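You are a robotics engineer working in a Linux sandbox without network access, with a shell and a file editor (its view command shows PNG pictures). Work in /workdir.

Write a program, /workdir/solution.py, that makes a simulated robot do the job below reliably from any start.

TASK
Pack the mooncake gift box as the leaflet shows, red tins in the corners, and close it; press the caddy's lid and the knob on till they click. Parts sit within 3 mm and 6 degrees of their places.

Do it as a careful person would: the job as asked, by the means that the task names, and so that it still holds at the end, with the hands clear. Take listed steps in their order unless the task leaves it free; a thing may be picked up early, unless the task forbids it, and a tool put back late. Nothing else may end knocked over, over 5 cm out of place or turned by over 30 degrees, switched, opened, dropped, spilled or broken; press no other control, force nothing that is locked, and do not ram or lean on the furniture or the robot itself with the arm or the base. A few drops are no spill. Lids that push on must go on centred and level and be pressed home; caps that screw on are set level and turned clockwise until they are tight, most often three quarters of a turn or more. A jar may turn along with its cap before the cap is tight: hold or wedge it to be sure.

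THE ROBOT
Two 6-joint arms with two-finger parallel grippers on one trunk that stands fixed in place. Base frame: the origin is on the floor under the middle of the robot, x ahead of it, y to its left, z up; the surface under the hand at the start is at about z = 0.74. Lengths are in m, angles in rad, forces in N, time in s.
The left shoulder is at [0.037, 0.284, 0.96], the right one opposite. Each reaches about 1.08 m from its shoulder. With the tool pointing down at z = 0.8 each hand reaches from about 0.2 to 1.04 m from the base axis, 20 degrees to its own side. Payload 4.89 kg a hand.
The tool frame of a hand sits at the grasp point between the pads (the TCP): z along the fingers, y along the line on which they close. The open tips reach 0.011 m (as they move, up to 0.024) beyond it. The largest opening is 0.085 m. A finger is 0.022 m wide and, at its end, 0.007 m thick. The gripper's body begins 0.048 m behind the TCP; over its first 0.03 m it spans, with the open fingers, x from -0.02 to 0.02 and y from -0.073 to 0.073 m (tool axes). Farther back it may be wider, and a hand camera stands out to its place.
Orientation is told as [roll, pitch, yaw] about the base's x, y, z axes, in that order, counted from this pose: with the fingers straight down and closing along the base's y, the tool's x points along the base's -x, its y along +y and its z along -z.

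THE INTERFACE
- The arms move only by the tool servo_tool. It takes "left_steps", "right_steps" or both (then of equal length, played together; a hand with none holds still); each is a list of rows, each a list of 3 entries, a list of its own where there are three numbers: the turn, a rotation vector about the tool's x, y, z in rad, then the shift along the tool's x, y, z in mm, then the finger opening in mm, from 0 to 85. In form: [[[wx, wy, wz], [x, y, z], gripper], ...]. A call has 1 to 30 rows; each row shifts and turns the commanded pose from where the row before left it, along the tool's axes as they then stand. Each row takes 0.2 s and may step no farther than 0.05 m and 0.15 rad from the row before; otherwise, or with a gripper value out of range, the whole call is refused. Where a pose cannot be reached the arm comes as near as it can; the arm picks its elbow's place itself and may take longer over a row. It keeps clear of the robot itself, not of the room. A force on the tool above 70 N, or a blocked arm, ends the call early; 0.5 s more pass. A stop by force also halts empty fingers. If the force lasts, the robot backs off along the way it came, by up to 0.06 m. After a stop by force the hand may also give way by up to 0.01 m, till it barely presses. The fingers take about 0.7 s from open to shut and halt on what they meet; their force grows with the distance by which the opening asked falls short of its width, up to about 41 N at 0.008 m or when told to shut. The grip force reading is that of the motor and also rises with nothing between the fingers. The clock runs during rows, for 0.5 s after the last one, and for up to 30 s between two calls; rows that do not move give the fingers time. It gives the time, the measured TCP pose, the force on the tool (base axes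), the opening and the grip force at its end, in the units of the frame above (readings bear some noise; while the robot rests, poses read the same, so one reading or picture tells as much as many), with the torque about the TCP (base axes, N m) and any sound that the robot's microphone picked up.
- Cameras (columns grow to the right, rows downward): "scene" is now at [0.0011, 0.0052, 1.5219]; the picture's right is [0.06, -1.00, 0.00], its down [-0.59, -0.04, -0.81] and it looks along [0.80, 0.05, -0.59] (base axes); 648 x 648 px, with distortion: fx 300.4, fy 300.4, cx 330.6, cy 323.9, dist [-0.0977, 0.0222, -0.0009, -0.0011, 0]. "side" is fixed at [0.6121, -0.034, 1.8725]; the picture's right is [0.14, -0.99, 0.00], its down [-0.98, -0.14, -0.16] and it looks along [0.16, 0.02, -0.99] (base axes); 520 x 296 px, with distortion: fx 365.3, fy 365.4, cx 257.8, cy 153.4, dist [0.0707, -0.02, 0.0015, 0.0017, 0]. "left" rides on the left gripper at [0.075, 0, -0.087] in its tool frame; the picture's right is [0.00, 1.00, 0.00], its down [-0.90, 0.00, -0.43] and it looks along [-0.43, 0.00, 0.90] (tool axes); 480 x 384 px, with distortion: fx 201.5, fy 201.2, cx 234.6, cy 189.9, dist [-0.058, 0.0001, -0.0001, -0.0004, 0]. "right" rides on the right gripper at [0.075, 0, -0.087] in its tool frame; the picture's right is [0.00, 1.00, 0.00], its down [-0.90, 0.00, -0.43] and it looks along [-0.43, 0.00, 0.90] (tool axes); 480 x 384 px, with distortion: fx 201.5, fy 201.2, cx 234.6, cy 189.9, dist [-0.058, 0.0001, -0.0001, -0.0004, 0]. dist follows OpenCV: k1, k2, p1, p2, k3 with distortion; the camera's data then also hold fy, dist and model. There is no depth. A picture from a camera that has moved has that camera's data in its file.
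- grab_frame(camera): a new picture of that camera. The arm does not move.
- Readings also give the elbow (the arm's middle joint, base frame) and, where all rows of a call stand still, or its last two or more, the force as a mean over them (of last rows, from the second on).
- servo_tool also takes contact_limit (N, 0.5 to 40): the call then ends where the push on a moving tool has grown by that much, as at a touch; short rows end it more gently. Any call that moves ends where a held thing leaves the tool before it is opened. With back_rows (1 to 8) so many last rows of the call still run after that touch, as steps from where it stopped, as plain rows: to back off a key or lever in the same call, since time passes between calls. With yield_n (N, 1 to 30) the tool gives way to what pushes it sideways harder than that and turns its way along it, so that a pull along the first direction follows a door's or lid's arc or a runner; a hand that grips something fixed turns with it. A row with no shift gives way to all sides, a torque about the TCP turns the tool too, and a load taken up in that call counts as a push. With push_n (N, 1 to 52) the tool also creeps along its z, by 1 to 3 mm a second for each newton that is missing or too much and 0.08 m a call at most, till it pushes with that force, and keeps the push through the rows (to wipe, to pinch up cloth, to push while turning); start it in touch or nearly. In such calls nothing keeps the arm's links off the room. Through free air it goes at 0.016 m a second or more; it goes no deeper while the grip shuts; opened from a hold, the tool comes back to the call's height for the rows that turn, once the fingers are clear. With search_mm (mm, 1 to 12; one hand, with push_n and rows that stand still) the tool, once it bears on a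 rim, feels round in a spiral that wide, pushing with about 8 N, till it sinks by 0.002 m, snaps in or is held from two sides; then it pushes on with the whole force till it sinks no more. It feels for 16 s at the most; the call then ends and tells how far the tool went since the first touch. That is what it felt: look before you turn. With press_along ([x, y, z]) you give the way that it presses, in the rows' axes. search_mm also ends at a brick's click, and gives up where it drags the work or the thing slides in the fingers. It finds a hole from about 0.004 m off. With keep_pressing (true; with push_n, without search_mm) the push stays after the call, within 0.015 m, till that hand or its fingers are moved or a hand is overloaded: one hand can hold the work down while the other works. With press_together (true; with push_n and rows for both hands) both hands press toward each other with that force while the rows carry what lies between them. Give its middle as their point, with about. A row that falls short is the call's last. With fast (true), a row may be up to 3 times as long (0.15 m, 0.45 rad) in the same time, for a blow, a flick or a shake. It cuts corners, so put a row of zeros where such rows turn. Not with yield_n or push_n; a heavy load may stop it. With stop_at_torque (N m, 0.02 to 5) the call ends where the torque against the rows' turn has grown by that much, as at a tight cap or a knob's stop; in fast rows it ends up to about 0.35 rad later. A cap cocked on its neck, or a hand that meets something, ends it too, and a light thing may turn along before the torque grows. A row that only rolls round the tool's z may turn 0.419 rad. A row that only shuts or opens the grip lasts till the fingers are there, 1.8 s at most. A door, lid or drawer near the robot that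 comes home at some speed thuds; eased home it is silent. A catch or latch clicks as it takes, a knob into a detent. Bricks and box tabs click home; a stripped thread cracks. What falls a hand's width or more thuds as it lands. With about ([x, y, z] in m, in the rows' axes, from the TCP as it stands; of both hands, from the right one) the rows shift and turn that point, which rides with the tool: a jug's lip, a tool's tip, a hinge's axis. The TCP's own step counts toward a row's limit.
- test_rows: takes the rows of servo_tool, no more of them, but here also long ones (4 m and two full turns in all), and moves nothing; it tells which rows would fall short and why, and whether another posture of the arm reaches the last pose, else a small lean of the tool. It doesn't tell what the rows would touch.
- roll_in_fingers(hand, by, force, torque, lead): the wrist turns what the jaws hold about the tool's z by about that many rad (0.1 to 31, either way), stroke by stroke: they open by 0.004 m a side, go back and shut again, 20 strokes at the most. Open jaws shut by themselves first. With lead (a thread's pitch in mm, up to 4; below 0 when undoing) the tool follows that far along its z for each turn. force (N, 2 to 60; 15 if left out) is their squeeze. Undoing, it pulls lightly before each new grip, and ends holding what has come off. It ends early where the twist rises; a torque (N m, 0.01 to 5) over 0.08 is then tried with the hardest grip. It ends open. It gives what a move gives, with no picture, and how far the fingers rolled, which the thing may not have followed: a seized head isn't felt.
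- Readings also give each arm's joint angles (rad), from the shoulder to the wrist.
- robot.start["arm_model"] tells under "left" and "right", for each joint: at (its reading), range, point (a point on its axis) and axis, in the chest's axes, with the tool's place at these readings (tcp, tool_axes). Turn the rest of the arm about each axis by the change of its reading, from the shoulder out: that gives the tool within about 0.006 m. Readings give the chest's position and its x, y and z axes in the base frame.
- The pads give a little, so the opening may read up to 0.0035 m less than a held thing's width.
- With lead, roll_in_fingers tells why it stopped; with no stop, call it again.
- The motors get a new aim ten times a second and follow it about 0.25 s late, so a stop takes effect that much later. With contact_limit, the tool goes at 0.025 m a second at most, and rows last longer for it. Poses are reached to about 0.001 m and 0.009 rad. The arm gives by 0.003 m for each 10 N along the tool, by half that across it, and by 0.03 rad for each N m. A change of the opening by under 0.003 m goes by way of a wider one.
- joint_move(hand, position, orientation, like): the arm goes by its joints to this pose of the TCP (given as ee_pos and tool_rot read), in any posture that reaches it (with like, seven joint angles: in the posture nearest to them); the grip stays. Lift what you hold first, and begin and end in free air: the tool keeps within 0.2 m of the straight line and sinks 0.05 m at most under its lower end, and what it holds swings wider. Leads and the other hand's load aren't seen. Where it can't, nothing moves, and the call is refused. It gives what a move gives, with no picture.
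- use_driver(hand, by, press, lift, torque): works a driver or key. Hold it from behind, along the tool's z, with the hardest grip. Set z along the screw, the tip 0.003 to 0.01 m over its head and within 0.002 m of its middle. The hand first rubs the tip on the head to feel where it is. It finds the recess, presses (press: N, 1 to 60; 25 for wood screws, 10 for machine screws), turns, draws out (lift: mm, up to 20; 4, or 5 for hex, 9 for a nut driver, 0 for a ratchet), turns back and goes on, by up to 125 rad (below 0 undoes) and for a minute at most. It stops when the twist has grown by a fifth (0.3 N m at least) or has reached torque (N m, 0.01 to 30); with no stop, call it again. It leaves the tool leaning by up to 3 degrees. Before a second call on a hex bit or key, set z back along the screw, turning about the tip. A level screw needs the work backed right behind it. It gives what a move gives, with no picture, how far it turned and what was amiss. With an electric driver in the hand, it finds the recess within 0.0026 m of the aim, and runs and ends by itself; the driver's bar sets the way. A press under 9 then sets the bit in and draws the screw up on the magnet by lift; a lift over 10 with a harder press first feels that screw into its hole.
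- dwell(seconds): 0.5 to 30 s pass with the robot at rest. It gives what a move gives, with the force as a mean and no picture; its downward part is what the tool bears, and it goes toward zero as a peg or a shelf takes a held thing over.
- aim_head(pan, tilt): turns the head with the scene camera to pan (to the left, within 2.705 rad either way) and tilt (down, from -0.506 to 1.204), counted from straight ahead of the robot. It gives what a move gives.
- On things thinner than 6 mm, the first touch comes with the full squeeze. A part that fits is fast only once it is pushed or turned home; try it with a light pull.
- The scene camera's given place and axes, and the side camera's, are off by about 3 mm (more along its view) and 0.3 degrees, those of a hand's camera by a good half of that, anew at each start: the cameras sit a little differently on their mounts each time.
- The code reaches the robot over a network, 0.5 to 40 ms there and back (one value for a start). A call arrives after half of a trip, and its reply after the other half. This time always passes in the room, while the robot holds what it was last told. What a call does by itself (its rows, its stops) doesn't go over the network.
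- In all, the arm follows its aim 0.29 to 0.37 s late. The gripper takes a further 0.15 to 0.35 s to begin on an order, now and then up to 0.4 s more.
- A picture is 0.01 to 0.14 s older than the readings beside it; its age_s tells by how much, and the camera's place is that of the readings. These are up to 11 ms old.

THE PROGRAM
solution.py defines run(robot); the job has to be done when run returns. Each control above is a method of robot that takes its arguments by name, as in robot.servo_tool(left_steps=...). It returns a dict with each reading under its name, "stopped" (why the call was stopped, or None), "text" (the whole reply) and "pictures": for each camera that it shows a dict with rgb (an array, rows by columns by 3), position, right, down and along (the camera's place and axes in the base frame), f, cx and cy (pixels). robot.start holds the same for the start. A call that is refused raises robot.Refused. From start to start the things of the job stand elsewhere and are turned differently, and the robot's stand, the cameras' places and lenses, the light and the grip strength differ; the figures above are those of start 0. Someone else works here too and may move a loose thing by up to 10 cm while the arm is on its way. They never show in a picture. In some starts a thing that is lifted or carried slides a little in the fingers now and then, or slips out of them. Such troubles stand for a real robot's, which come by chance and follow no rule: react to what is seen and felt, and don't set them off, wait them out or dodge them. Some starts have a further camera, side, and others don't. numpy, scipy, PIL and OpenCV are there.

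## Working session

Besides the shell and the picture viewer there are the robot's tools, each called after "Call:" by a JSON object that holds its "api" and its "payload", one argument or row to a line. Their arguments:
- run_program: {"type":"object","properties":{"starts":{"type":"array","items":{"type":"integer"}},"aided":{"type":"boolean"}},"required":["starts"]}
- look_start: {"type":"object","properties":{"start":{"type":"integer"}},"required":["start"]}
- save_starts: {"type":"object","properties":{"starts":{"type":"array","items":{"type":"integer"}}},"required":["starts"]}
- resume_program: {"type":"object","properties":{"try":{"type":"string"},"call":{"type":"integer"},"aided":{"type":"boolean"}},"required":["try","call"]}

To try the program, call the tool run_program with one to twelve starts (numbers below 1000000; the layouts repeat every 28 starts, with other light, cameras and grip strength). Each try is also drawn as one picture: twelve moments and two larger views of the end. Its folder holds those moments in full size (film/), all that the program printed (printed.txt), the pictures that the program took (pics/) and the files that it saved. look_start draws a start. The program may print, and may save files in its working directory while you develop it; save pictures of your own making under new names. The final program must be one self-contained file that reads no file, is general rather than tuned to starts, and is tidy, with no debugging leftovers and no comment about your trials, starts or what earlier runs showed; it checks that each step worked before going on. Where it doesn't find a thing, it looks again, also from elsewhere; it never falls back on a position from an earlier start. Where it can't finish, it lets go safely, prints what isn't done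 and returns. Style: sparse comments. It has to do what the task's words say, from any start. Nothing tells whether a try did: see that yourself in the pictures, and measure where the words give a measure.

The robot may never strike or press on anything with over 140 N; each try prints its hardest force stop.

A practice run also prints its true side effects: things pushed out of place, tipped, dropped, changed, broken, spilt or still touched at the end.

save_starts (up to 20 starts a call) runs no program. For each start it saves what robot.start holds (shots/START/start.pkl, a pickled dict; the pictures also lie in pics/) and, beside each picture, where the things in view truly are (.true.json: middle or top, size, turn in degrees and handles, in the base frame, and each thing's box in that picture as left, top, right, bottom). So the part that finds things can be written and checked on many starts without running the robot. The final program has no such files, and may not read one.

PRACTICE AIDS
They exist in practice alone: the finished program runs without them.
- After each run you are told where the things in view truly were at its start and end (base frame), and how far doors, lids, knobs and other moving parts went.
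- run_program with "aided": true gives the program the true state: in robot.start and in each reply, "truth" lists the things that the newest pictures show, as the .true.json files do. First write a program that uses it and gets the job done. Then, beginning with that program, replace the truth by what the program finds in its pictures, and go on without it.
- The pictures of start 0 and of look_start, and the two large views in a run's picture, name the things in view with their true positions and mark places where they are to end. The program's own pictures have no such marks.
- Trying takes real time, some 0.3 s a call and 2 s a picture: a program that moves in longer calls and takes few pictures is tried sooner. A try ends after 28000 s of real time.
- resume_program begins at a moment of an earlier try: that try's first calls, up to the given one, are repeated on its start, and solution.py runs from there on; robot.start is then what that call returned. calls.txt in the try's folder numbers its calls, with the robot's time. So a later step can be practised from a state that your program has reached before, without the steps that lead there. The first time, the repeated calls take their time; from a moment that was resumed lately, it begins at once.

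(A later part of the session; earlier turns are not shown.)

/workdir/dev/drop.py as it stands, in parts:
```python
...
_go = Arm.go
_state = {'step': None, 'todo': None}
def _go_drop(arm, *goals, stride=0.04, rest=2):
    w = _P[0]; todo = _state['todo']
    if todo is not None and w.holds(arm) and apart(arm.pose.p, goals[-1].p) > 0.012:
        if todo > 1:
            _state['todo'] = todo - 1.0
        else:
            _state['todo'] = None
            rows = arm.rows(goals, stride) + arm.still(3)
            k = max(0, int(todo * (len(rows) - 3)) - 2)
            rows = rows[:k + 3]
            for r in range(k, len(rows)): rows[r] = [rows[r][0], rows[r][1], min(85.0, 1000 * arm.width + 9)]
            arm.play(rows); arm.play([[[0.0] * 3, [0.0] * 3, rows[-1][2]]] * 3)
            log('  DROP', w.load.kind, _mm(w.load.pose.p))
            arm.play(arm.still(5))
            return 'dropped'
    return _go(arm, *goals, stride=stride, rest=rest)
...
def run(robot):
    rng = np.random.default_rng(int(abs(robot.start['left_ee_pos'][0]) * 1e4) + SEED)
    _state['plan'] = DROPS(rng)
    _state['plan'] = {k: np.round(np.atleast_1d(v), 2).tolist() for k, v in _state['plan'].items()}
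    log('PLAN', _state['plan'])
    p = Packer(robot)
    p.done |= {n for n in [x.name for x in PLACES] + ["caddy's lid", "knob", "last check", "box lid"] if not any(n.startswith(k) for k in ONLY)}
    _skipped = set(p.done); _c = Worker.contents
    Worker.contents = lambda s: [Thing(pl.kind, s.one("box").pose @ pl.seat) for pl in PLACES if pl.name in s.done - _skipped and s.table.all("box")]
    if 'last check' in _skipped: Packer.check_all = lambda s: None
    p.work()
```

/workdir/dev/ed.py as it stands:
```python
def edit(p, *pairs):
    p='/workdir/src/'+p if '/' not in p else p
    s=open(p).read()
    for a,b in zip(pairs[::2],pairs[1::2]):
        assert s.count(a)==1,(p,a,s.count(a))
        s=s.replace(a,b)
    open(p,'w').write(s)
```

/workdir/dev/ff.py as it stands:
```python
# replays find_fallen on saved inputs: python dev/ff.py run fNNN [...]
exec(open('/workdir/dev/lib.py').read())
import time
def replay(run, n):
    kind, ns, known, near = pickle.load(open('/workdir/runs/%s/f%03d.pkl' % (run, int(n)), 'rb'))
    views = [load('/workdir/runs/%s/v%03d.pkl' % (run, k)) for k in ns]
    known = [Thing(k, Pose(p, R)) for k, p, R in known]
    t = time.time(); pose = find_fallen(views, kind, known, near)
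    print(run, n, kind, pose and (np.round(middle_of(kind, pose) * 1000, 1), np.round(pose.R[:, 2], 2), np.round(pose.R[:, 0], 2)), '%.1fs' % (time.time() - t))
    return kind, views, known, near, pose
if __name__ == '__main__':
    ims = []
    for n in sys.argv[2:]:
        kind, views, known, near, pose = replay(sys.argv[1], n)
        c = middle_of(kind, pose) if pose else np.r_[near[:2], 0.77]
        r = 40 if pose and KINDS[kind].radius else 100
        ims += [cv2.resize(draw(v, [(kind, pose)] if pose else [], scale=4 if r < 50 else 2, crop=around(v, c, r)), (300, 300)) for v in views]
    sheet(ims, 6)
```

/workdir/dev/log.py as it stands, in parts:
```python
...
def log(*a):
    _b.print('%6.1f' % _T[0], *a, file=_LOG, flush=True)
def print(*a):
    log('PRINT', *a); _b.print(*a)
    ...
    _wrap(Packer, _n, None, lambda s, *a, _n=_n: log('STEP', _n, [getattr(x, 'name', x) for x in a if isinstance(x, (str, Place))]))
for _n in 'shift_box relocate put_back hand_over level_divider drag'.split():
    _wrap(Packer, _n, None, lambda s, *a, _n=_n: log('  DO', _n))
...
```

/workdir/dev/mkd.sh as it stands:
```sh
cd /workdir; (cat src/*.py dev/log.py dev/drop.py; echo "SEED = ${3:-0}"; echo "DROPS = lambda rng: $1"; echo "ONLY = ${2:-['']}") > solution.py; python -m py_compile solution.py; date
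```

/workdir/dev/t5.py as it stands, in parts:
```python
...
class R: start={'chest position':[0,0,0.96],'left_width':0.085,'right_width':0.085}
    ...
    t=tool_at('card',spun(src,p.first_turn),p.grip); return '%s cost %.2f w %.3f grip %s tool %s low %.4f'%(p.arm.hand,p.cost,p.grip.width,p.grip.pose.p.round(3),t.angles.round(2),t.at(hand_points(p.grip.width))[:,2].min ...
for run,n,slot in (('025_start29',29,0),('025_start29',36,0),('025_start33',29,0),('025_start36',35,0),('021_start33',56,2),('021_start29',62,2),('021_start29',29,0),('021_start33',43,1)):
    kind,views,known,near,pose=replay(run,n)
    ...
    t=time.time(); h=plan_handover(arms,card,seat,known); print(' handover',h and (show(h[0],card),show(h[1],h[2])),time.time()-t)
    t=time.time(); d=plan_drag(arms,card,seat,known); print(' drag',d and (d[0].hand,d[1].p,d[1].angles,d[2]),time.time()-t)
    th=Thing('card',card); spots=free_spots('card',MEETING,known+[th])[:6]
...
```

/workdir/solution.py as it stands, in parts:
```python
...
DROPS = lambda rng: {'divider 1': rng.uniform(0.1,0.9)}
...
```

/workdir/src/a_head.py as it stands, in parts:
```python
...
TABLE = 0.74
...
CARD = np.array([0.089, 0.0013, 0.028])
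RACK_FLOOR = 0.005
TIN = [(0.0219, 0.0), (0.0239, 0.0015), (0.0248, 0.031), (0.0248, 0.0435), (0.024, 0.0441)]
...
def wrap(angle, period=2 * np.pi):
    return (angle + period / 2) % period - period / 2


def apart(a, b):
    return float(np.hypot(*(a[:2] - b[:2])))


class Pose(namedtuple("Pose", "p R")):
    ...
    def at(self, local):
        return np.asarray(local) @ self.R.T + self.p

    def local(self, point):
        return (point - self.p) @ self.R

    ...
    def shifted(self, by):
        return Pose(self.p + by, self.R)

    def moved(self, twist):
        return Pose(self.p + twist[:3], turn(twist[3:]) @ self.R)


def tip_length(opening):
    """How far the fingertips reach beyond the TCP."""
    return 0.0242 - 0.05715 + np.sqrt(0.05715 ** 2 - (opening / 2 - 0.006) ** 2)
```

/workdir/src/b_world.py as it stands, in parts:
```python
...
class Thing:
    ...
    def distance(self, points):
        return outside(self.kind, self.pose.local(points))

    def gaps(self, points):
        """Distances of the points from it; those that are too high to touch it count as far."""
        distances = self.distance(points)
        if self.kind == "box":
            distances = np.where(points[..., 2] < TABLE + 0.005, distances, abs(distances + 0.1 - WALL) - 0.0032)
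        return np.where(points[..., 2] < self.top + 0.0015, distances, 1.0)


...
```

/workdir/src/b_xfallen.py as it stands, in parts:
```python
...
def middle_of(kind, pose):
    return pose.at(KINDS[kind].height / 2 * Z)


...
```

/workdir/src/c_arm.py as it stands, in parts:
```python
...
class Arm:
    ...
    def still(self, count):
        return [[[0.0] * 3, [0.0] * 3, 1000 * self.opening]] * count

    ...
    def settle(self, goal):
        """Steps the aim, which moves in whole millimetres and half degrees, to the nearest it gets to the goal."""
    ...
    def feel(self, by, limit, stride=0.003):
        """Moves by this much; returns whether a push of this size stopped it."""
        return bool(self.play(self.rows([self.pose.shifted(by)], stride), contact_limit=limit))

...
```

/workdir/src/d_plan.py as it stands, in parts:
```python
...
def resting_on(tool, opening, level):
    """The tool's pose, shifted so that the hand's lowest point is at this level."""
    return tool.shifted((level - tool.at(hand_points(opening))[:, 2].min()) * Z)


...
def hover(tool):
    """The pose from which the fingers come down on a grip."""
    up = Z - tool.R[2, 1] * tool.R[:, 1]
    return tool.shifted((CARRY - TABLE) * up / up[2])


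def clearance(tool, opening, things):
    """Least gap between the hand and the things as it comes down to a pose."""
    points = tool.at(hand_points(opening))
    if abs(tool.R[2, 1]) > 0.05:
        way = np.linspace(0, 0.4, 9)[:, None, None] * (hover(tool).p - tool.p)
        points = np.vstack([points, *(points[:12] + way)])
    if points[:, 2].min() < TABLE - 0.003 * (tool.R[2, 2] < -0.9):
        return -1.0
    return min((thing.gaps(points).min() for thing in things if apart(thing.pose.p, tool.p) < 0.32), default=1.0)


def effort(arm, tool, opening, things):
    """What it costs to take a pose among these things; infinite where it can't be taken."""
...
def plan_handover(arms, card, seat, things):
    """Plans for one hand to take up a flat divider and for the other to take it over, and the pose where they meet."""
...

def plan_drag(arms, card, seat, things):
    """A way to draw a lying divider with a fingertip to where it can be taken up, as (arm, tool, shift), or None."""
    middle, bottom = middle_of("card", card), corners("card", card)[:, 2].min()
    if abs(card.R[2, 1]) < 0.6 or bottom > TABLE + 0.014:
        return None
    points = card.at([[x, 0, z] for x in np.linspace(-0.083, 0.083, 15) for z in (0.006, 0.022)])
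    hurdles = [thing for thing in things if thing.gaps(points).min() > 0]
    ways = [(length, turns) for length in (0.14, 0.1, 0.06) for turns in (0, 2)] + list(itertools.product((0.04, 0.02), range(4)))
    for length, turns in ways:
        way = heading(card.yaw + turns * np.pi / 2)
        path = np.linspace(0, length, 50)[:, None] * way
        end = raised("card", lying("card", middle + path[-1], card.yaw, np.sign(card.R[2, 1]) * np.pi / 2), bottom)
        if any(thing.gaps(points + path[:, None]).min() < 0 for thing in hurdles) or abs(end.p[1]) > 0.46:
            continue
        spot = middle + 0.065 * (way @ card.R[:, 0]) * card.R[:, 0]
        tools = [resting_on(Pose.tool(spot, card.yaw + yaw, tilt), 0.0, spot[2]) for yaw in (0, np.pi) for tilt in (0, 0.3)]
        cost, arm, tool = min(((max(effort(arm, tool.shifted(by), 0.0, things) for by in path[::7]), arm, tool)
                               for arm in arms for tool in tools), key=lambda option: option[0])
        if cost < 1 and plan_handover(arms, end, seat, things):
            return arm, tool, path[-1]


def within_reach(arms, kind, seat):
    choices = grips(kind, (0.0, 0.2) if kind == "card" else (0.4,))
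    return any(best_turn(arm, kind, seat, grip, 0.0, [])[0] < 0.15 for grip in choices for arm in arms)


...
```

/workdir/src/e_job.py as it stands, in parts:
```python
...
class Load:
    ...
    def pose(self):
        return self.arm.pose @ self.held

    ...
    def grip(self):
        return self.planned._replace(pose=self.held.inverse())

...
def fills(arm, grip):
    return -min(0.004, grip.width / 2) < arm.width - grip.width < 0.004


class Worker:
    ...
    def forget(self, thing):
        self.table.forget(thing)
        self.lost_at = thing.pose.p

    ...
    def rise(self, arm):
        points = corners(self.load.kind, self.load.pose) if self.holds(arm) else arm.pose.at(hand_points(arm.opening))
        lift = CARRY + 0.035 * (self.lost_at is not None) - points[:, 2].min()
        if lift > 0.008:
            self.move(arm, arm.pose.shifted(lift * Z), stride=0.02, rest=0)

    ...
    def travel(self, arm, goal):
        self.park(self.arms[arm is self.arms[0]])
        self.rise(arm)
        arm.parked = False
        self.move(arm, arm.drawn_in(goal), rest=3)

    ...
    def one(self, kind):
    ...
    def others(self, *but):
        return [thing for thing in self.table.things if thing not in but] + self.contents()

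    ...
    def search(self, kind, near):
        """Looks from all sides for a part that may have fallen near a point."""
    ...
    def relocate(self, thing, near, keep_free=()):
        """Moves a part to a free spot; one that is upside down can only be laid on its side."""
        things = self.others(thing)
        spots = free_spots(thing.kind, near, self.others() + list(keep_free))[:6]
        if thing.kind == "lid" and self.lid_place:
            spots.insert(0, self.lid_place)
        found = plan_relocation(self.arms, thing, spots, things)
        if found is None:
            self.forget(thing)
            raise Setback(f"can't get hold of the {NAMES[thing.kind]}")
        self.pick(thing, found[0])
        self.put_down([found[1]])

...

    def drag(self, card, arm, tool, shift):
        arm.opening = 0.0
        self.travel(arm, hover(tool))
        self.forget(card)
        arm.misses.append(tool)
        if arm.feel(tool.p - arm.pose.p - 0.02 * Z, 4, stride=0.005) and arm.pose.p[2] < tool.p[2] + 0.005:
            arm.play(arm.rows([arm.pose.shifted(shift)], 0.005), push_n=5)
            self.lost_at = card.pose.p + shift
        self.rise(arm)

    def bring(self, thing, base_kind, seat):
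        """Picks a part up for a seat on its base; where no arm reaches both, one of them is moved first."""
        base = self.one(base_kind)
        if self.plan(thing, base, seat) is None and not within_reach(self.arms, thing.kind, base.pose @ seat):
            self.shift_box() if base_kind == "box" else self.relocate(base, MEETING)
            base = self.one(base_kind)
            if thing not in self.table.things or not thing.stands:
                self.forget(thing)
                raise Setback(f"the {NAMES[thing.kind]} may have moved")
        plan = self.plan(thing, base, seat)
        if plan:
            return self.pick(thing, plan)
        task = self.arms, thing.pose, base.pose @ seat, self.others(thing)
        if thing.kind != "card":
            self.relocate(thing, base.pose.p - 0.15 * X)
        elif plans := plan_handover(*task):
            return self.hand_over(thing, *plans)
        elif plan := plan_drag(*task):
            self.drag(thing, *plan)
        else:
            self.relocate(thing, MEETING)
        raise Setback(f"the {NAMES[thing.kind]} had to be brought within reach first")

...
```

View /workdir/pics/m.png

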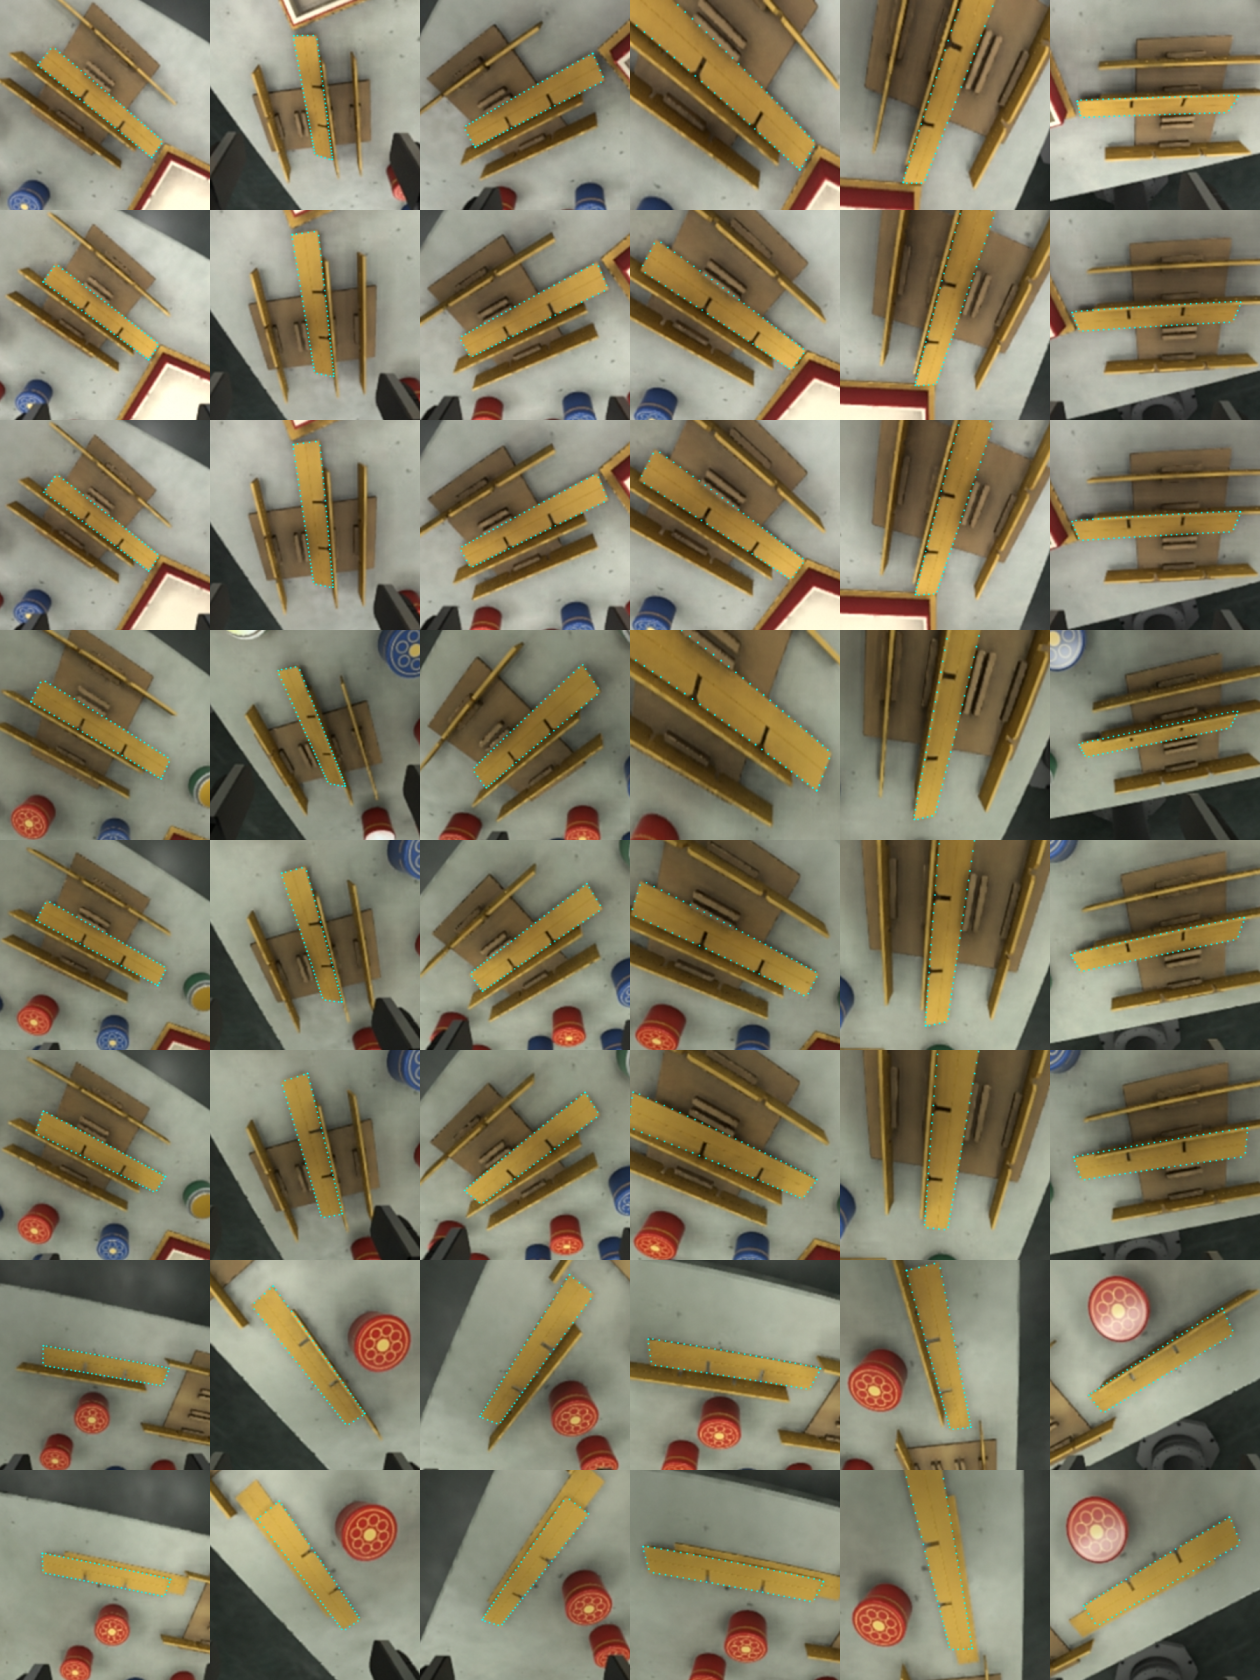

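```bash
cd /workdir && python - <<'E'
import glob,re,collections
d=collections.defaultdict(list)
for f in glob.glob('runs/01[89]*/log.txt')+glob.glob('runs/02*/log.txt'):
    kind=None
    for l in open(f):
        m=re.search(r'pick (\w+) .*\] ?([0-9.]+)?\s*$',l)
        if m: kind=(m.group(1),m.group(2))
        m=re.search(r'inhand \S+ (\w+) .* w ([0-9.]+)',l)
        if m and kind: d[kind].append(float(m.group(2)))
for k,v in sorted(d.items(),key=str): print(k,len(v),min(v),max(v))
E
python - <<'E'
exec(open('/workdir/dev/ed.py').read())
s=open('/workdir/src/d_plan.py').read()
a,b=s.index('def plan_drag'),s.index('def within_reach')
s=s[:a]+'''def plan_push(arms, card, rack, things):
    """A way to push a divider that lies in the rack out by its end, as (arm, tool, shift), or None."""
    along, across, height = rack.local(middle_of("card", card))
    if abs(along) > 0.11 or abs(across) > 0.08 or height > 0.015 or abs(wrap(card.yaw - rack.yaw, np.pi)) > 0.25:
        return None
    lane, options = SLOT_PITCH * round(across / SLOT_PITCH), []
    things = [thing for thing in things if thing.kind != "rack"]
    for arm, way, yaw, tilt in itertools.product(arms, (1, -1), (0, np.pi), (0, 0.3, -0.3)):
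        tool = resting_on(Pose.tool([0, 0, 0], rack.yaw + yaw, tilt), 0.0, TABLE + RACK_FLOOR + 0.002)
        tip = tool.at(tip_length(0.0) * Z)
        tool = tool.shifted((rack.at([along - way * (CARD[0] + 0.017), lane, 0]) - tip) * [1, 1, 0])
        path = np.linspace(0, 0.135 - way * along, 12)[:, None] * way * rack.R[:, 0]
        front = card.at(CARD[2] / 2 * Z) + way * CARD[0] * rack.R[:, 0] + path
        blocked = np.any([thing.distance(front) < 0.012 for thing in things if thing.kind != "card"], axis=0)
        cost = max(effort(arm, tool.shifted(by), 0.0, things) for by in path) + 3 * np.maximum.accumulate(blocked).mean()
        options += [(cost, arm, tool, path[-1])] * bool(cost < np.inf)
    return min(options, key=lambda option: option[0])[1:] if options else None


'''+s[b:]
open('/workdir/src/d_plan.py','w').write(s)
edit('d_plan.py',
'''    return min((thing.gaps(points).min() for thing in things if apart(thing.pose.p, tool.p) < 0.32), default=1.0)
''','''    across = tool.at([0, 0, tip_length(opening)] + np.linspace(-1, 1, 31)[:, None] * (opening / 2 + 0.007) * Y)
    return min((thing.gaps(np.vstack([points, across]) if thing.kind == "card" else points).min()
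                for thing in things if apart(thing.pose.p, tool.p) < 0.32), default=1.0)
''')
edit('a_head.py', 'RACK_FLOOR = 0.005', 'RACK_FLOOR, SLOT_PITCH = 0.005, 0.0355')
s=open('/workdir/src/e_job.py').read()
a,b=s.index('    def drag('),s.index('    def bring(')
s=s[:a]+'''    def push_out(self, card, arm, tool, shift):
        arm.opening = 0.0
        self.travel(arm, hover(tool))
        self.forget(card)
        arm.misses.append(tool)
        if not arm.feel(tool.p - arm.pose.p, 4, stride=0.005):
            arm.settle(tool)
            arm.feel(shift, 12, stride=0.005)
            self.lost_at = card.pose.p + arm.pose.p - tool.p
        self.rise(arm)

'''+s[b:]
open('/workdir/src/e_job.py','w').write(s)
edit('e_job.py',
'''        task = self.arms, thing.pose, base.pose @ seat, self.others(thing)
''','''        things = self.others(thing)
''',
'''plan_handover(*task)''','''plan_handover(self.arms, thing.pose, base.pose @ seat, things)''',
'''plan_drag(*task):
            self.drag(thing, *plan)''','''plan_push(self.arms, thing.pose, self.one("rack").pose, things):
            self.push_out(thing, *plan)''')
edit('/workdir/dev/log.py', "level_divider drag'", "level_divider push_out'")
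edit('/workdir/dev/t5.py', "plan_drag(arms,card,seat,known)", "plan_push(arms,card,[t for t in known if t.kind=='rack'][0].pose,known)",
 "('025_start36',35,0),('021_start33',56,2),('021_start29',62,2),('021_start29',29,0),('021_start33',43,1)", "('025_start36',35,0),('026_start29',29,0),('026_start33',41,0),('021_start29',62,2)")
E
python dev/t5.py
```

```text
('blue', '49.6') 58 48.5 50.0
('blue', None) 48 48.5 49.7
('cap', '49.4') 24 48.9 49.7
('cap', None) 12 48.6 49.2
('card', '2.0') 81 1.9 2.7
('card', '28.0') 13 2.2 30.5
('card', None) 48 2.2 2.7
('knob', '22.0') 16 21.5 22.2
('knob', None) 12 21.6 22.1
('lid', '22.0') 18 21.4 22.1
('lid', None) 12 21.6 22.2
('red', '49.6') 75 48.7 49.8
('red', None) 48 48.8 49.7
('tea', '49.4') 23 48.3 50.1
('tea', None) 12 48.8 49.5
025_start29 29 card (array([ 685. , -128.7,  751.5]), array([ 0.88, -0.21,  0.43]), array([-0.25, -0.97,  0.02])) 4.8s
 handover None 7.867813110351562e-06
 drag ('right', array([ 0.7081, -0.0252,  0.7709]), array([1.3243, 0.    , 0.    ]), array([-0.041 , -0.1631, -0.    ])) 0.556011438369751
 reloc ('left cost 0.54 w 0.028 grip [-0.075 -0.022  0.014] tool [-1.82  0.02  0.45] low 0.7388', array([0.686, 0.18 , 0.741]), 1.5707963267948963) 0.6332144737243652
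025_start29 36 card (array([ 687.4, -129.5,  751.7]), array([ 0.88, -0.24,  0.42]), array([ 0.28,  0.96, -0.05])) 7.3s
 handover None 2.3603439331054688e-05
 drag ('right', array([ 0.7081, -0.0254,  0.7709]), array([1.3243, 0.    , 0.    ]), array([-0.041, -0.163, -0.   ])) 0.6429610252380371
 reloc None 1.3846518993377686
025_start33 29 card (array([ 710.4, -107.8,  751.4]), array([ 0.89, -0.01,  0.45]), array([-0.01, -1.  ,  0.  ])) 6.2s
 handover None 1.4543533325195312e-05
 drag ('right', array([ 0.7089, -0.0018,  0.7709]), array([1.5485, 0.    , 0.    ]), array([-0.0037, -0.1641, -0.    ])) 0.3696777820587158
 reloc None 0.6570274829864502
025_start36 35 card (array([ 706.8, -236.2,  754.8]), array([-1.  , -0.09,  0.05]), array([-0.09,  0.98, -0.15])) 4.4s
 handover ('left cost 0.84 w 0.028 grip [ 0.056 -0.022  0.014] tool [-1.48  0.15 -0.05] low 0.7419', 'right cost 0.80 w 0.002 grip [-0.003  0.     0.038] tool [-0.14  0.14  0.8 ] low 0.8832') 0.3103444576263428
 drag ('right', array([ 0.7219, -0.1306,  0.7709]), array([1.5387, 0.    , 0.    ]), array([-0.0051, -0.1588, -0.    ])) 0.3573262691497803
 reloc ('right cost 0.40 w 0.028 grip [ 0.06  -0.022  0.014] tool [-1.48  0.15 -0.05] low 0.7413', array([0.666, 0.08 , 0.741]), 1.5707963267948963) 0.5270917415618896
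026_start29 29 card (array([ 719. , -144.4,  751.7]), array([ 0.85, -0.21,  0.48]), array([-0.24, -0.97,  0.  ])) 4.8s
 handover None 2.5510787963867188e-05
 drag ('right', array([ 0.6893, -0.2462,  0.7709]), array([1.3236, 0.    , 0.    ]), array([0.0265, 0.1052, 0.    ])) 0.34118127822875977
 reloc None 0.5279965400695801
026_start33 41 card (array([ 713. , -107. ,  753.2]), array([ 1.  , -0.03,  0.06]), array([-0.04, -0.99,  0.13])) 5.1s
 handover ('right cost 0.91 w 0.028 grip [-0.076 -0.022  0.014] tool [-1.61  0.13  0.06] low 0.7390', 'left cost 0.56 w 0.002 grip [0.    0.    0.036] tool [ 0.    0.   -0.79] low 0.8832') 0.640167236328125
 drag ('right', array([ 0.7087, -0.0009,  0.7709]), array([1.551, 0.   , 0.   ]), array([-0.0033, -0.1646, -0.    ])) 0.6551833152770996
 reloc ('right cost 0.38 w 0.028 grip [-0.075 -0.022  0.014] tool [ 1.53 -0.13 -0.06] low 0.7391', array([0.646, 0.16 , 0.741]), 1.5707963267948963) 0.9679374694824219
021_start29 62 card (array([ 753.4, -131.2,  760.1]), array([ 0., -0., -1.]), array([-0.21, -0.98,  0.  ])) 6.3s
 handover None 2.0742416381835938e-05
 drag ('right', array([ 0.7295, -0.2344,  0.7709]), array([1.327, 0.   , 0.   ]), array([0.0211, 0.0847, 0.    ])) 0.5449893474578857
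 reloc ('left cost 0.59 w 0.002 grip [-0.06   0.     0.036] tool [-1.78  0.    0.  ] low 0.7575', array([0.693, 0.18 , 0.741]), 0.5000000000000001) 1.162264108657837
```

```bash
cd /workdir && python - <<'E'
exec(open('/workdir/dev/ed.py').read())
edit('d_plan.py',
'''    if abs(along) > 0.11 or abs(across) > 0.08 or height > 0.015 or abs(wrap(card.yaw - rack.yaw, np.pi)) > 0.25:
''','''    in_rack = abs(along) < 0.11 and abs(across) < 0.08 and height < 0.016
    if not in_rack or abs(card.R[2, 1]) < 0.5 or abs(wrap(card.yaw - rack.yaw, np.pi)) > 0.25:
''')
edit('e_job.py', "< arm.width - grip.width < 0.004", "< arm.width - grip.width < 0.002")
edit('/workdir/dev/drop.py',
'''            rows = rows[:k + 3]
''','''            rows = rows[:k + 3]
            if todo <= 0.05:
                g = _state['rng']
                _go(arm, arm.pose.moved(np.r_[g.uniform(-0.008, 0.008, 2), 0, g.uniform(-0.06, 0.06, 3)]))
                rows, k = [list(r) for r in arm.still(2)], 0
''',
'''    _state['plan'] = DROPS(rng)
''','''    _state['plan'] = DROPS(rng); _state['rng'] = rng
''')
E
sh dev/mkd.sh "{'divider 1': 0.01, 'divider 2': 0.01, 'divider 3': 0.01}" "['divider']" 3
```

```text
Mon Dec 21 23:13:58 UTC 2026
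```

Call:
{"api": "run_program", "payload": {
  "starts": [29,33,30,37]
}}

```text
start 29: the program ran to its end; ended at 336 s after 141 calls; force stops 0; side effects: none; picture: runs/027_start29/film.png
truly, at the start (base frame, m): 
truly, at the end (base frame, m): mooncake box base middle [0.83, 0.05, 0.758], turned -90.0 degrees; slotted card divider middle [0.663, -0.289, 0.751], turned -91.0 degrees; slotted card divider middle [0.687, -0.211, 0.759], turned -85.0 degrees; slotted card divider middle [0.722, -0.207, 0.759], turned -85.0 degrees; slotted card divider middle [0.759, -0.204, 0.759], turned -85.0 degrees; lotus mooncake tin middle [0.98, 0.014, 0.762], turned -98.0 degrees; lotus mooncake tin middle [0.801, -0.315, 0.762], turned -73.0 degrees; lotus mooncake tin middle [0.925, -0.281, 0.762], turned 179.0 degrees; lotus mooncake tin middle [0.959, -0.115, 0.762], turned -48.0 degrees; bean mooncake tin middle [1.029, -0.242, 0.762], turned 138.0 degrees; bean mooncake tin middle [0.979, -0.381, 0.762], turned 81.0 degrees; bean mooncake tin middle [0.895, -0.201, 0.762], turned -122.0 degrees; bean mooncake tin middle [0.804, -0.442, 0.762], turned -92.0 degrees; tea caddy middle [0.653, 0.069, 0.76], turned 80.0 degrees; mooncake box lid middle [0.876, 0.335, 0.771], turned -41.0 degrees; tea caddy lid middle [0.648, 0.351, 0.746], turned 82.0 degrees
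Setback: the divider slipped out of the fingers.
Setback: the divider had to be brought within reach first.
Setback: can't get hold of the divider.
Setback: can't get hold of the divider.
Setback: can't get hold of the divider.
Setback: can't get hold of the divider.
Setback: can't get hold of the divider.
Not done: divider 1, divider 2, divider 3, divider 4.

start 33: the program ran to its end; ended at 501 s after 205 calls; force stops 0; side effects: none; picture: runs/027_start33/film.png
truly, at the start (base frame, m): 
truly, at the end (base frame, m): mooncake box base middle [0.87, 0.146, 0.758], turned 6.0 degrees; slotted card divider middle [0.645, -0.182, 0.759], turned -88.0 degrees; slotted card divider middle [0.666, -0.266, 0.75], turned -86.0 degrees; slotted card divider middle [0.717, -0.176, 0.759], turned -87.0 degrees; slotted card divider middle [0.754, -0.177, 0.759], turned -87.0 degrees; lotus mooncake tin middle [0.744, -0.307, 0.762], turned 49.0 degrees; lotus mooncake tin middle [0.854, -0.155, 0.762], turned 102.0 degrees; lotus mooncake tin middle [1.023, -0.351, 0.762], turned 140.0 degrees; lotus mooncake tin middle [0.832, -0.353, 0.762], turned 94.0 degrees; bean mooncake tin middle [0.833, -0.037, 0.762], turned 28.0 degrees; bean mooncake tin middle [0.957, -0.125, 0.762], turned 104.0 degrees; bean mooncake tin middle [1.022, -0.222, 0.762], turned 2.0 degrees; bean mooncake tin middle [0.887, -0.24, 0.762], turned -71.0 degrees; tea caddy middle [0.704, 0.043, 0.76], turned 17.0 degrees; mooncake box lid middle [0.85, 0.392, 0.771], turned -5.0 degrees; tea caddy lid middle [0.671, 0.404, 0.746], turned -81.0 degrees
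Setback: the divider slipped out of the fingers.
Setback: the divider had to be brought within reach first.
Setback: can't get hold of the divider.
Setback: the fingers missed the divider.
Setback: the fingers missed the divider.
Setback: the fingers missed the divider.
Setback: the fingers missed the divider.
Not done: divider 1, divider 2, divider 3, divider 4.

start 30: the program ran to its end; ended at 528 s after 258 calls; force stops 0; side effects: none; picture: runs/027_start30/film.png
truly, at the start (base frame, m): 
truly, at the end (base frame, m): mooncake box base middle [0.883, 0.089, 0.758], turned -20.0 degrees; slotted card divider middle [0.893, 0.116, 0.761], turned -20.0 degrees; slotted card divider middle [0.873, 0.062, 0.761], turned -20.0 degrees; slotted card divider middle [0.91, 0.079, 0.761], turned -110.0 degrees; slotted card divider middle [0.856, 0.099, 0.761], turned -110.0 degrees; lotus mooncake tin middle [0.704, 0.034, 0.762], turned 54.0 degrees; lotus mooncake tin middle [0.785, -0.442, 0.762], turned 71.0 degrees; lotus mooncake tin middle [0.958, -0.343, 0.762], turned 42.0 degrees; lotus mooncake tin middle [0.778, -0.334, 0.762], turned -169.0 degrees; bean mooncake tin middle [1.05, -0.232, 0.762], turned 163.0 degrees; bean mooncake tin middle [0.982, -0.47, 0.762], turned -92.0 degrees; bean mooncake tin middle [0.865, -0.266, 0.762], turned -9.0 degrees; bean mooncake tin middle [0.908, -0.109, 0.762], turned -96.0 degrees; tea caddy middle [0.681, 0.242, 0.76], turned -22.0 degrees; mooncake box lid middle [0.871, 0.403, 0.771], turned -14.0 degrees; tea caddy lid middle [0.666, 0.335, 0.746], turned -58.0 degrees
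Setback: the divider slipped out of the fingers.
Setback: the divider slipped out of the fingers.
Setback: the divider slipped out of the fingers.
The box is packed and closed.

start 37: the program ran to its end; ended at 380 s after 156 calls; force stops 0; side effects: none; picture: runs/027_start37/film.png
truly, at the start (base frame, m): 
truly, at the end (base frame, m): mooncake box base middle [0.763, 0.045, 0.758], turned 97.0 degrees; slotted card divider middle [0.632, -0.258, 0.744], turned -93.0 degrees; slotted card divider middle [0.7, -0.226, 0.759], turned -91.0 degrees; slotted card divider middle [0.736, -0.226, 0.759], turned -91.0 degrees; slotted card divider middle [0.773, -0.227, 0.759], turned -91.0 degrees; lotus mooncake tin middle [0.916, -0.136, 0.762], turned 17.0 degrees; lotus mooncake tin middle [0.669, -0.392, 0.762], turned 159.0 degrees; lotus mooncake tin middle [0.93, -0.026, 0.762], turned -20.0 degrees; lotus mooncake tin middle [0.944, -0.291, 0.762], turned 67.0 degrees; bean mooncake tin middle [0.863, -0.214, 0.762], turned 78.0 degrees; bean mooncake tin middle [0.931, -0.467, 0.762], turned 31.0 degrees; bean mooncake tin middle [1.048, -0.214, 0.762], turned -73.0 degrees; bean mooncake tin middle [0.858, -0.323, 0.762], turned -115.0 degrees; tea caddy middle [0.696, 0.221, 0.76], turned -98.0 degrees; mooncake box lid middle [0.869, 0.337, 0.771], turned -83.0 degrees; tea caddy lid middle [0.7, 0.358, 0.746], turned 96.0 degrees
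Setback: the divider slipped out of the fingers.
Setback: the divider had to be brought within reach first.
Setback: can't get hold of the divider.
Setback: can't get hold of the divider.
Setback: can't get hold of the divider.
Setback: can't get hold of the divider.
Setback: can't get hold of the divider.
Not done: divider 1, divider 2, divider 3, divider 4.
```

```bash
cd /workdir; for s in 29 33 37 30; do echo == $s; awk '$1>=118' runs/027_start$s/log.txt | cut -c1-170 | grep -E "DROP|FALLEN|DO |feel 12|feel 4|PRINT|GONE|NEW" | head -12; done; for s in 29 33 37; do python dev/ff.py 027_start$s $(ls runs/027_start$s/f*.pkl | head -2 | sed 's/.*f\([0-9]*\).pkl/\1/') && cp pics/m.png pics/m$s.png; done; python -c "
import cv2,numpy as np
im=np.vstack([cv2.imread('pics/m%d.png'%s) for s in (29,33,37)])
cv2.imwrite('pics/m.png',cv2.resize(im,None,fx=0.8,fy=0.8,interpolation=cv2.INTER_AREA))"
```

```text
== 29
 119.7    feel 4 asked -73.9 went [2.6, -0.6, -74.5] False F [0.7, 0.1, -1.1] T [-0.01, -0.03, 0.0]
 133.1   DROP card [652.2, -162.3, 819.6]
 135.0 PRINT Setback: the divider slipped out of the fingers.
 156.5   FALLEN v029 card near [652.2, -162.3, 819.6] ('at', [668.8, -168.2, 751.7], 'axis', [0.85, -0.23, -0.46])
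 156.5   DO push_out
 168.1    feel 4 asked -73.3 went [0.4, 1.3, -72.7] False F [0.1, 0.1, 0.3] T [-0.01, 0.01, 0.0]
 178.6    feel 12 asked -0.0 went [-29.8, -121.2, 0.8] False F [0.2, 0.2, 0.1] T [0.01, 0.02, 0.0]
 180.5 PRINT Setback: the divider had to be brought within reach first.
 202.4   FALLEN v035 card near [625.8, -286.6, 757.8] ('at', [663.0, -288.9, 750.1], 'axis', [0.9, 0.0, -0.44])
 202.4   DO relocate
 202.4 PRINT Setback: can't get hold of the divider.
 231.9   FALLEN v041 card near [650.4, -289.0, 756.2] ('at', [662.7, -289.0, 750.7], 'axis', [0.9, 0.0, -0.44])
== 33
 126.9    feel 4 asked -74.0 went [0.8, 0.2, -72.4] False F [-0.5, -0.4, -0.8] T [0.03, -0.03, -0.04]
 140.1   DROP card [682.0, -134.6, 819.5]
 142.2 PRINT Setback: the divider slipped out of the fingers.
 170.0   FALLEN v029 card near [682.0, -134.6, 819.5] ('at', [668.9, -134.2, 751.7], 'axis', [-0.88, 0.02, 0.47])
 170.0   DO push_out
 189.6    feel 4 asked -72.1 went [2.7, 0.6, -72.3] False F [0.0, -0.6, 0.0] T [-0.01, -0.02, 0.02]
 200.4    feel 12 asked -0.0 went [-2.5, -136.7, 0.6] False F [0.0, 0.5, 4.3] T [0.0, 0.07, -0.01]
 202.3 PRINT Setback: the divider had to be brought within reach first.
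 228.8   FALLEN v035 card near [679.0, -271.0, 746.0] ('at', [727.2, -174.0, 759.4], 'axis', [0.01, -0.0, -1.0])
 258.2   FALLEN v041 card near [727.2, -174.0, 759.4] ('at', [682.8, -265.3, 749.9], 'axis', [-0.89, -0.15, 0.44])
 258.2   DO relocate
 258.2 PRINT Setback: can't get hold of the divider.
== 37
 123.1    feel 4 asked -73.6 went [0.2, -1.6, -74.3] False F [1.2, 0.4, -0.5] T [0.03, 0.01, 0.02]
 135.6   DROP card [664.8, -221.9, 819.0]
 137.7 PRINT Setback: the divider slipped out of the fingers.
 164.7   FALLEN v029 card near [664.8, -221.9, 819.1] ('at', [641.0, -222.9, 746.2], 'axis', [-0.92, 0.07, -0.4])
 164.7   DO push_out
 184.1    feel 4 asked -71.7 went [-0.1, -0.6, -73.5] False F [-0.4, 1.1, 0.1] T [0.0, 0.0, 0.02]
 191.5    feel 12 asked -0.0 went [-8.6, -131.7, 0.5] False F [-0.4, -0.6, 0.7] T [0.01, 0.03, 0.02]
 193.3 PRINT Setback: the divider had to be brought within reach first.
 219.2   FALLEN v035 card near [644.9, -355.3, 752.6] ('at', [632.9, -257.0, 744.2], 'axis', [-0.97, 0.05, -0.25])
 247.4   FALLEN v041 card near [632.9, -257.0, 744.2] ('at', [632.1, -257.6, 744.1], 'axis', [-0.97, 0.05, -0.23])
 247.4   DO relocate
 247.4 PRINT Setback: can't get hold of the divider.
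== 30
 130.5    feel 4 asked -73.7 went [0.2, -0.1, -74.0] False F [0.5, -0.9, -0.5] T [0.0, 0.02, 0.01]
 139.5   DROP card [684.8, -173.6, 818.8]
 141.7 PRINT Setback: the divider slipped out of the fingers.
 169.6   FALLEN v029 card near [684.8, -173.6, 818.8] ('at', [684.5, -173.4, 768.5], 'axis', [-0.0, 0.0, 1.0])
 190.0    feel 4 asked -75.0 went [-0.8, -0.1, -76.1] False F [0.1, 0.1, 0.5] T [-0.02, 0.02, -0.01]
 201.1   DO level_divider
 256.5    feel 4 asked -73.4 went [0.6, 0.0, -73.9] False F [-0.4, -0.1, 0.3] T [-0.02, -0.02, 0.02]
 269.7   DROP card [655.5, -184.7, 819.6]
 271.8 PRINT Setback: the divider slipped out of the fingers.
 299.5   FALLEN v043 card near [655.4, -184.7, 819.6] ('at', [654.5, -184.4, 759.2], 'axis', [-0.0, -0.0, 1.0])
 326.0    feel 4 asked -73.8 went [0.9, -0.1, -74.5] False F [0.8, -0.2, 0.2] T [0.01, -0.01, -0.02]
 372.6    feel 4 asked -74.2 went [1.8, -1.1, -72.7] False F [0.1, 0.5, 0.1] T [-0.01, 0.03, 0.0]
027_start29 029 card (array([ 668.8, -168.2,  751.7]), array([ 0.85, -0.23, -0.46]), array([-0.26, -0.97,  0.  ])) 4.5s
027_start29 035 card (array([ 663. , -288.9,  750.1]), array([ 0.9 ,  0.  , -0.44]), array([-0.02, -1.  , -0.05])) 5.3s
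027_start33 029 card (array([ 668.9, -134.2,  751.7]), array([-0.88,  0.02,  0.47]), array([0.02, 1.  , 0.  ])) 4.9s
027_start33 035 card (array([ 727.2, -174. ,  759.4]), array([ 0.01, -0.  , -1.  ]), array([ 0.16, -0.99,  0.01])) 5.7s
027_start37 029 card (array([ 641. , -222.9,  746.2]), array([-0.92,  0.07, -0.4 ]), array([ 0.07,  1.  , -0.  ])) 4.6s
027_start37 035 card (array([ 632.9, -257. ,  744.2]), array([-0.97,  0.05, -0.25]), array([-0.05, -1.  , -0.01])) 5.6s
```

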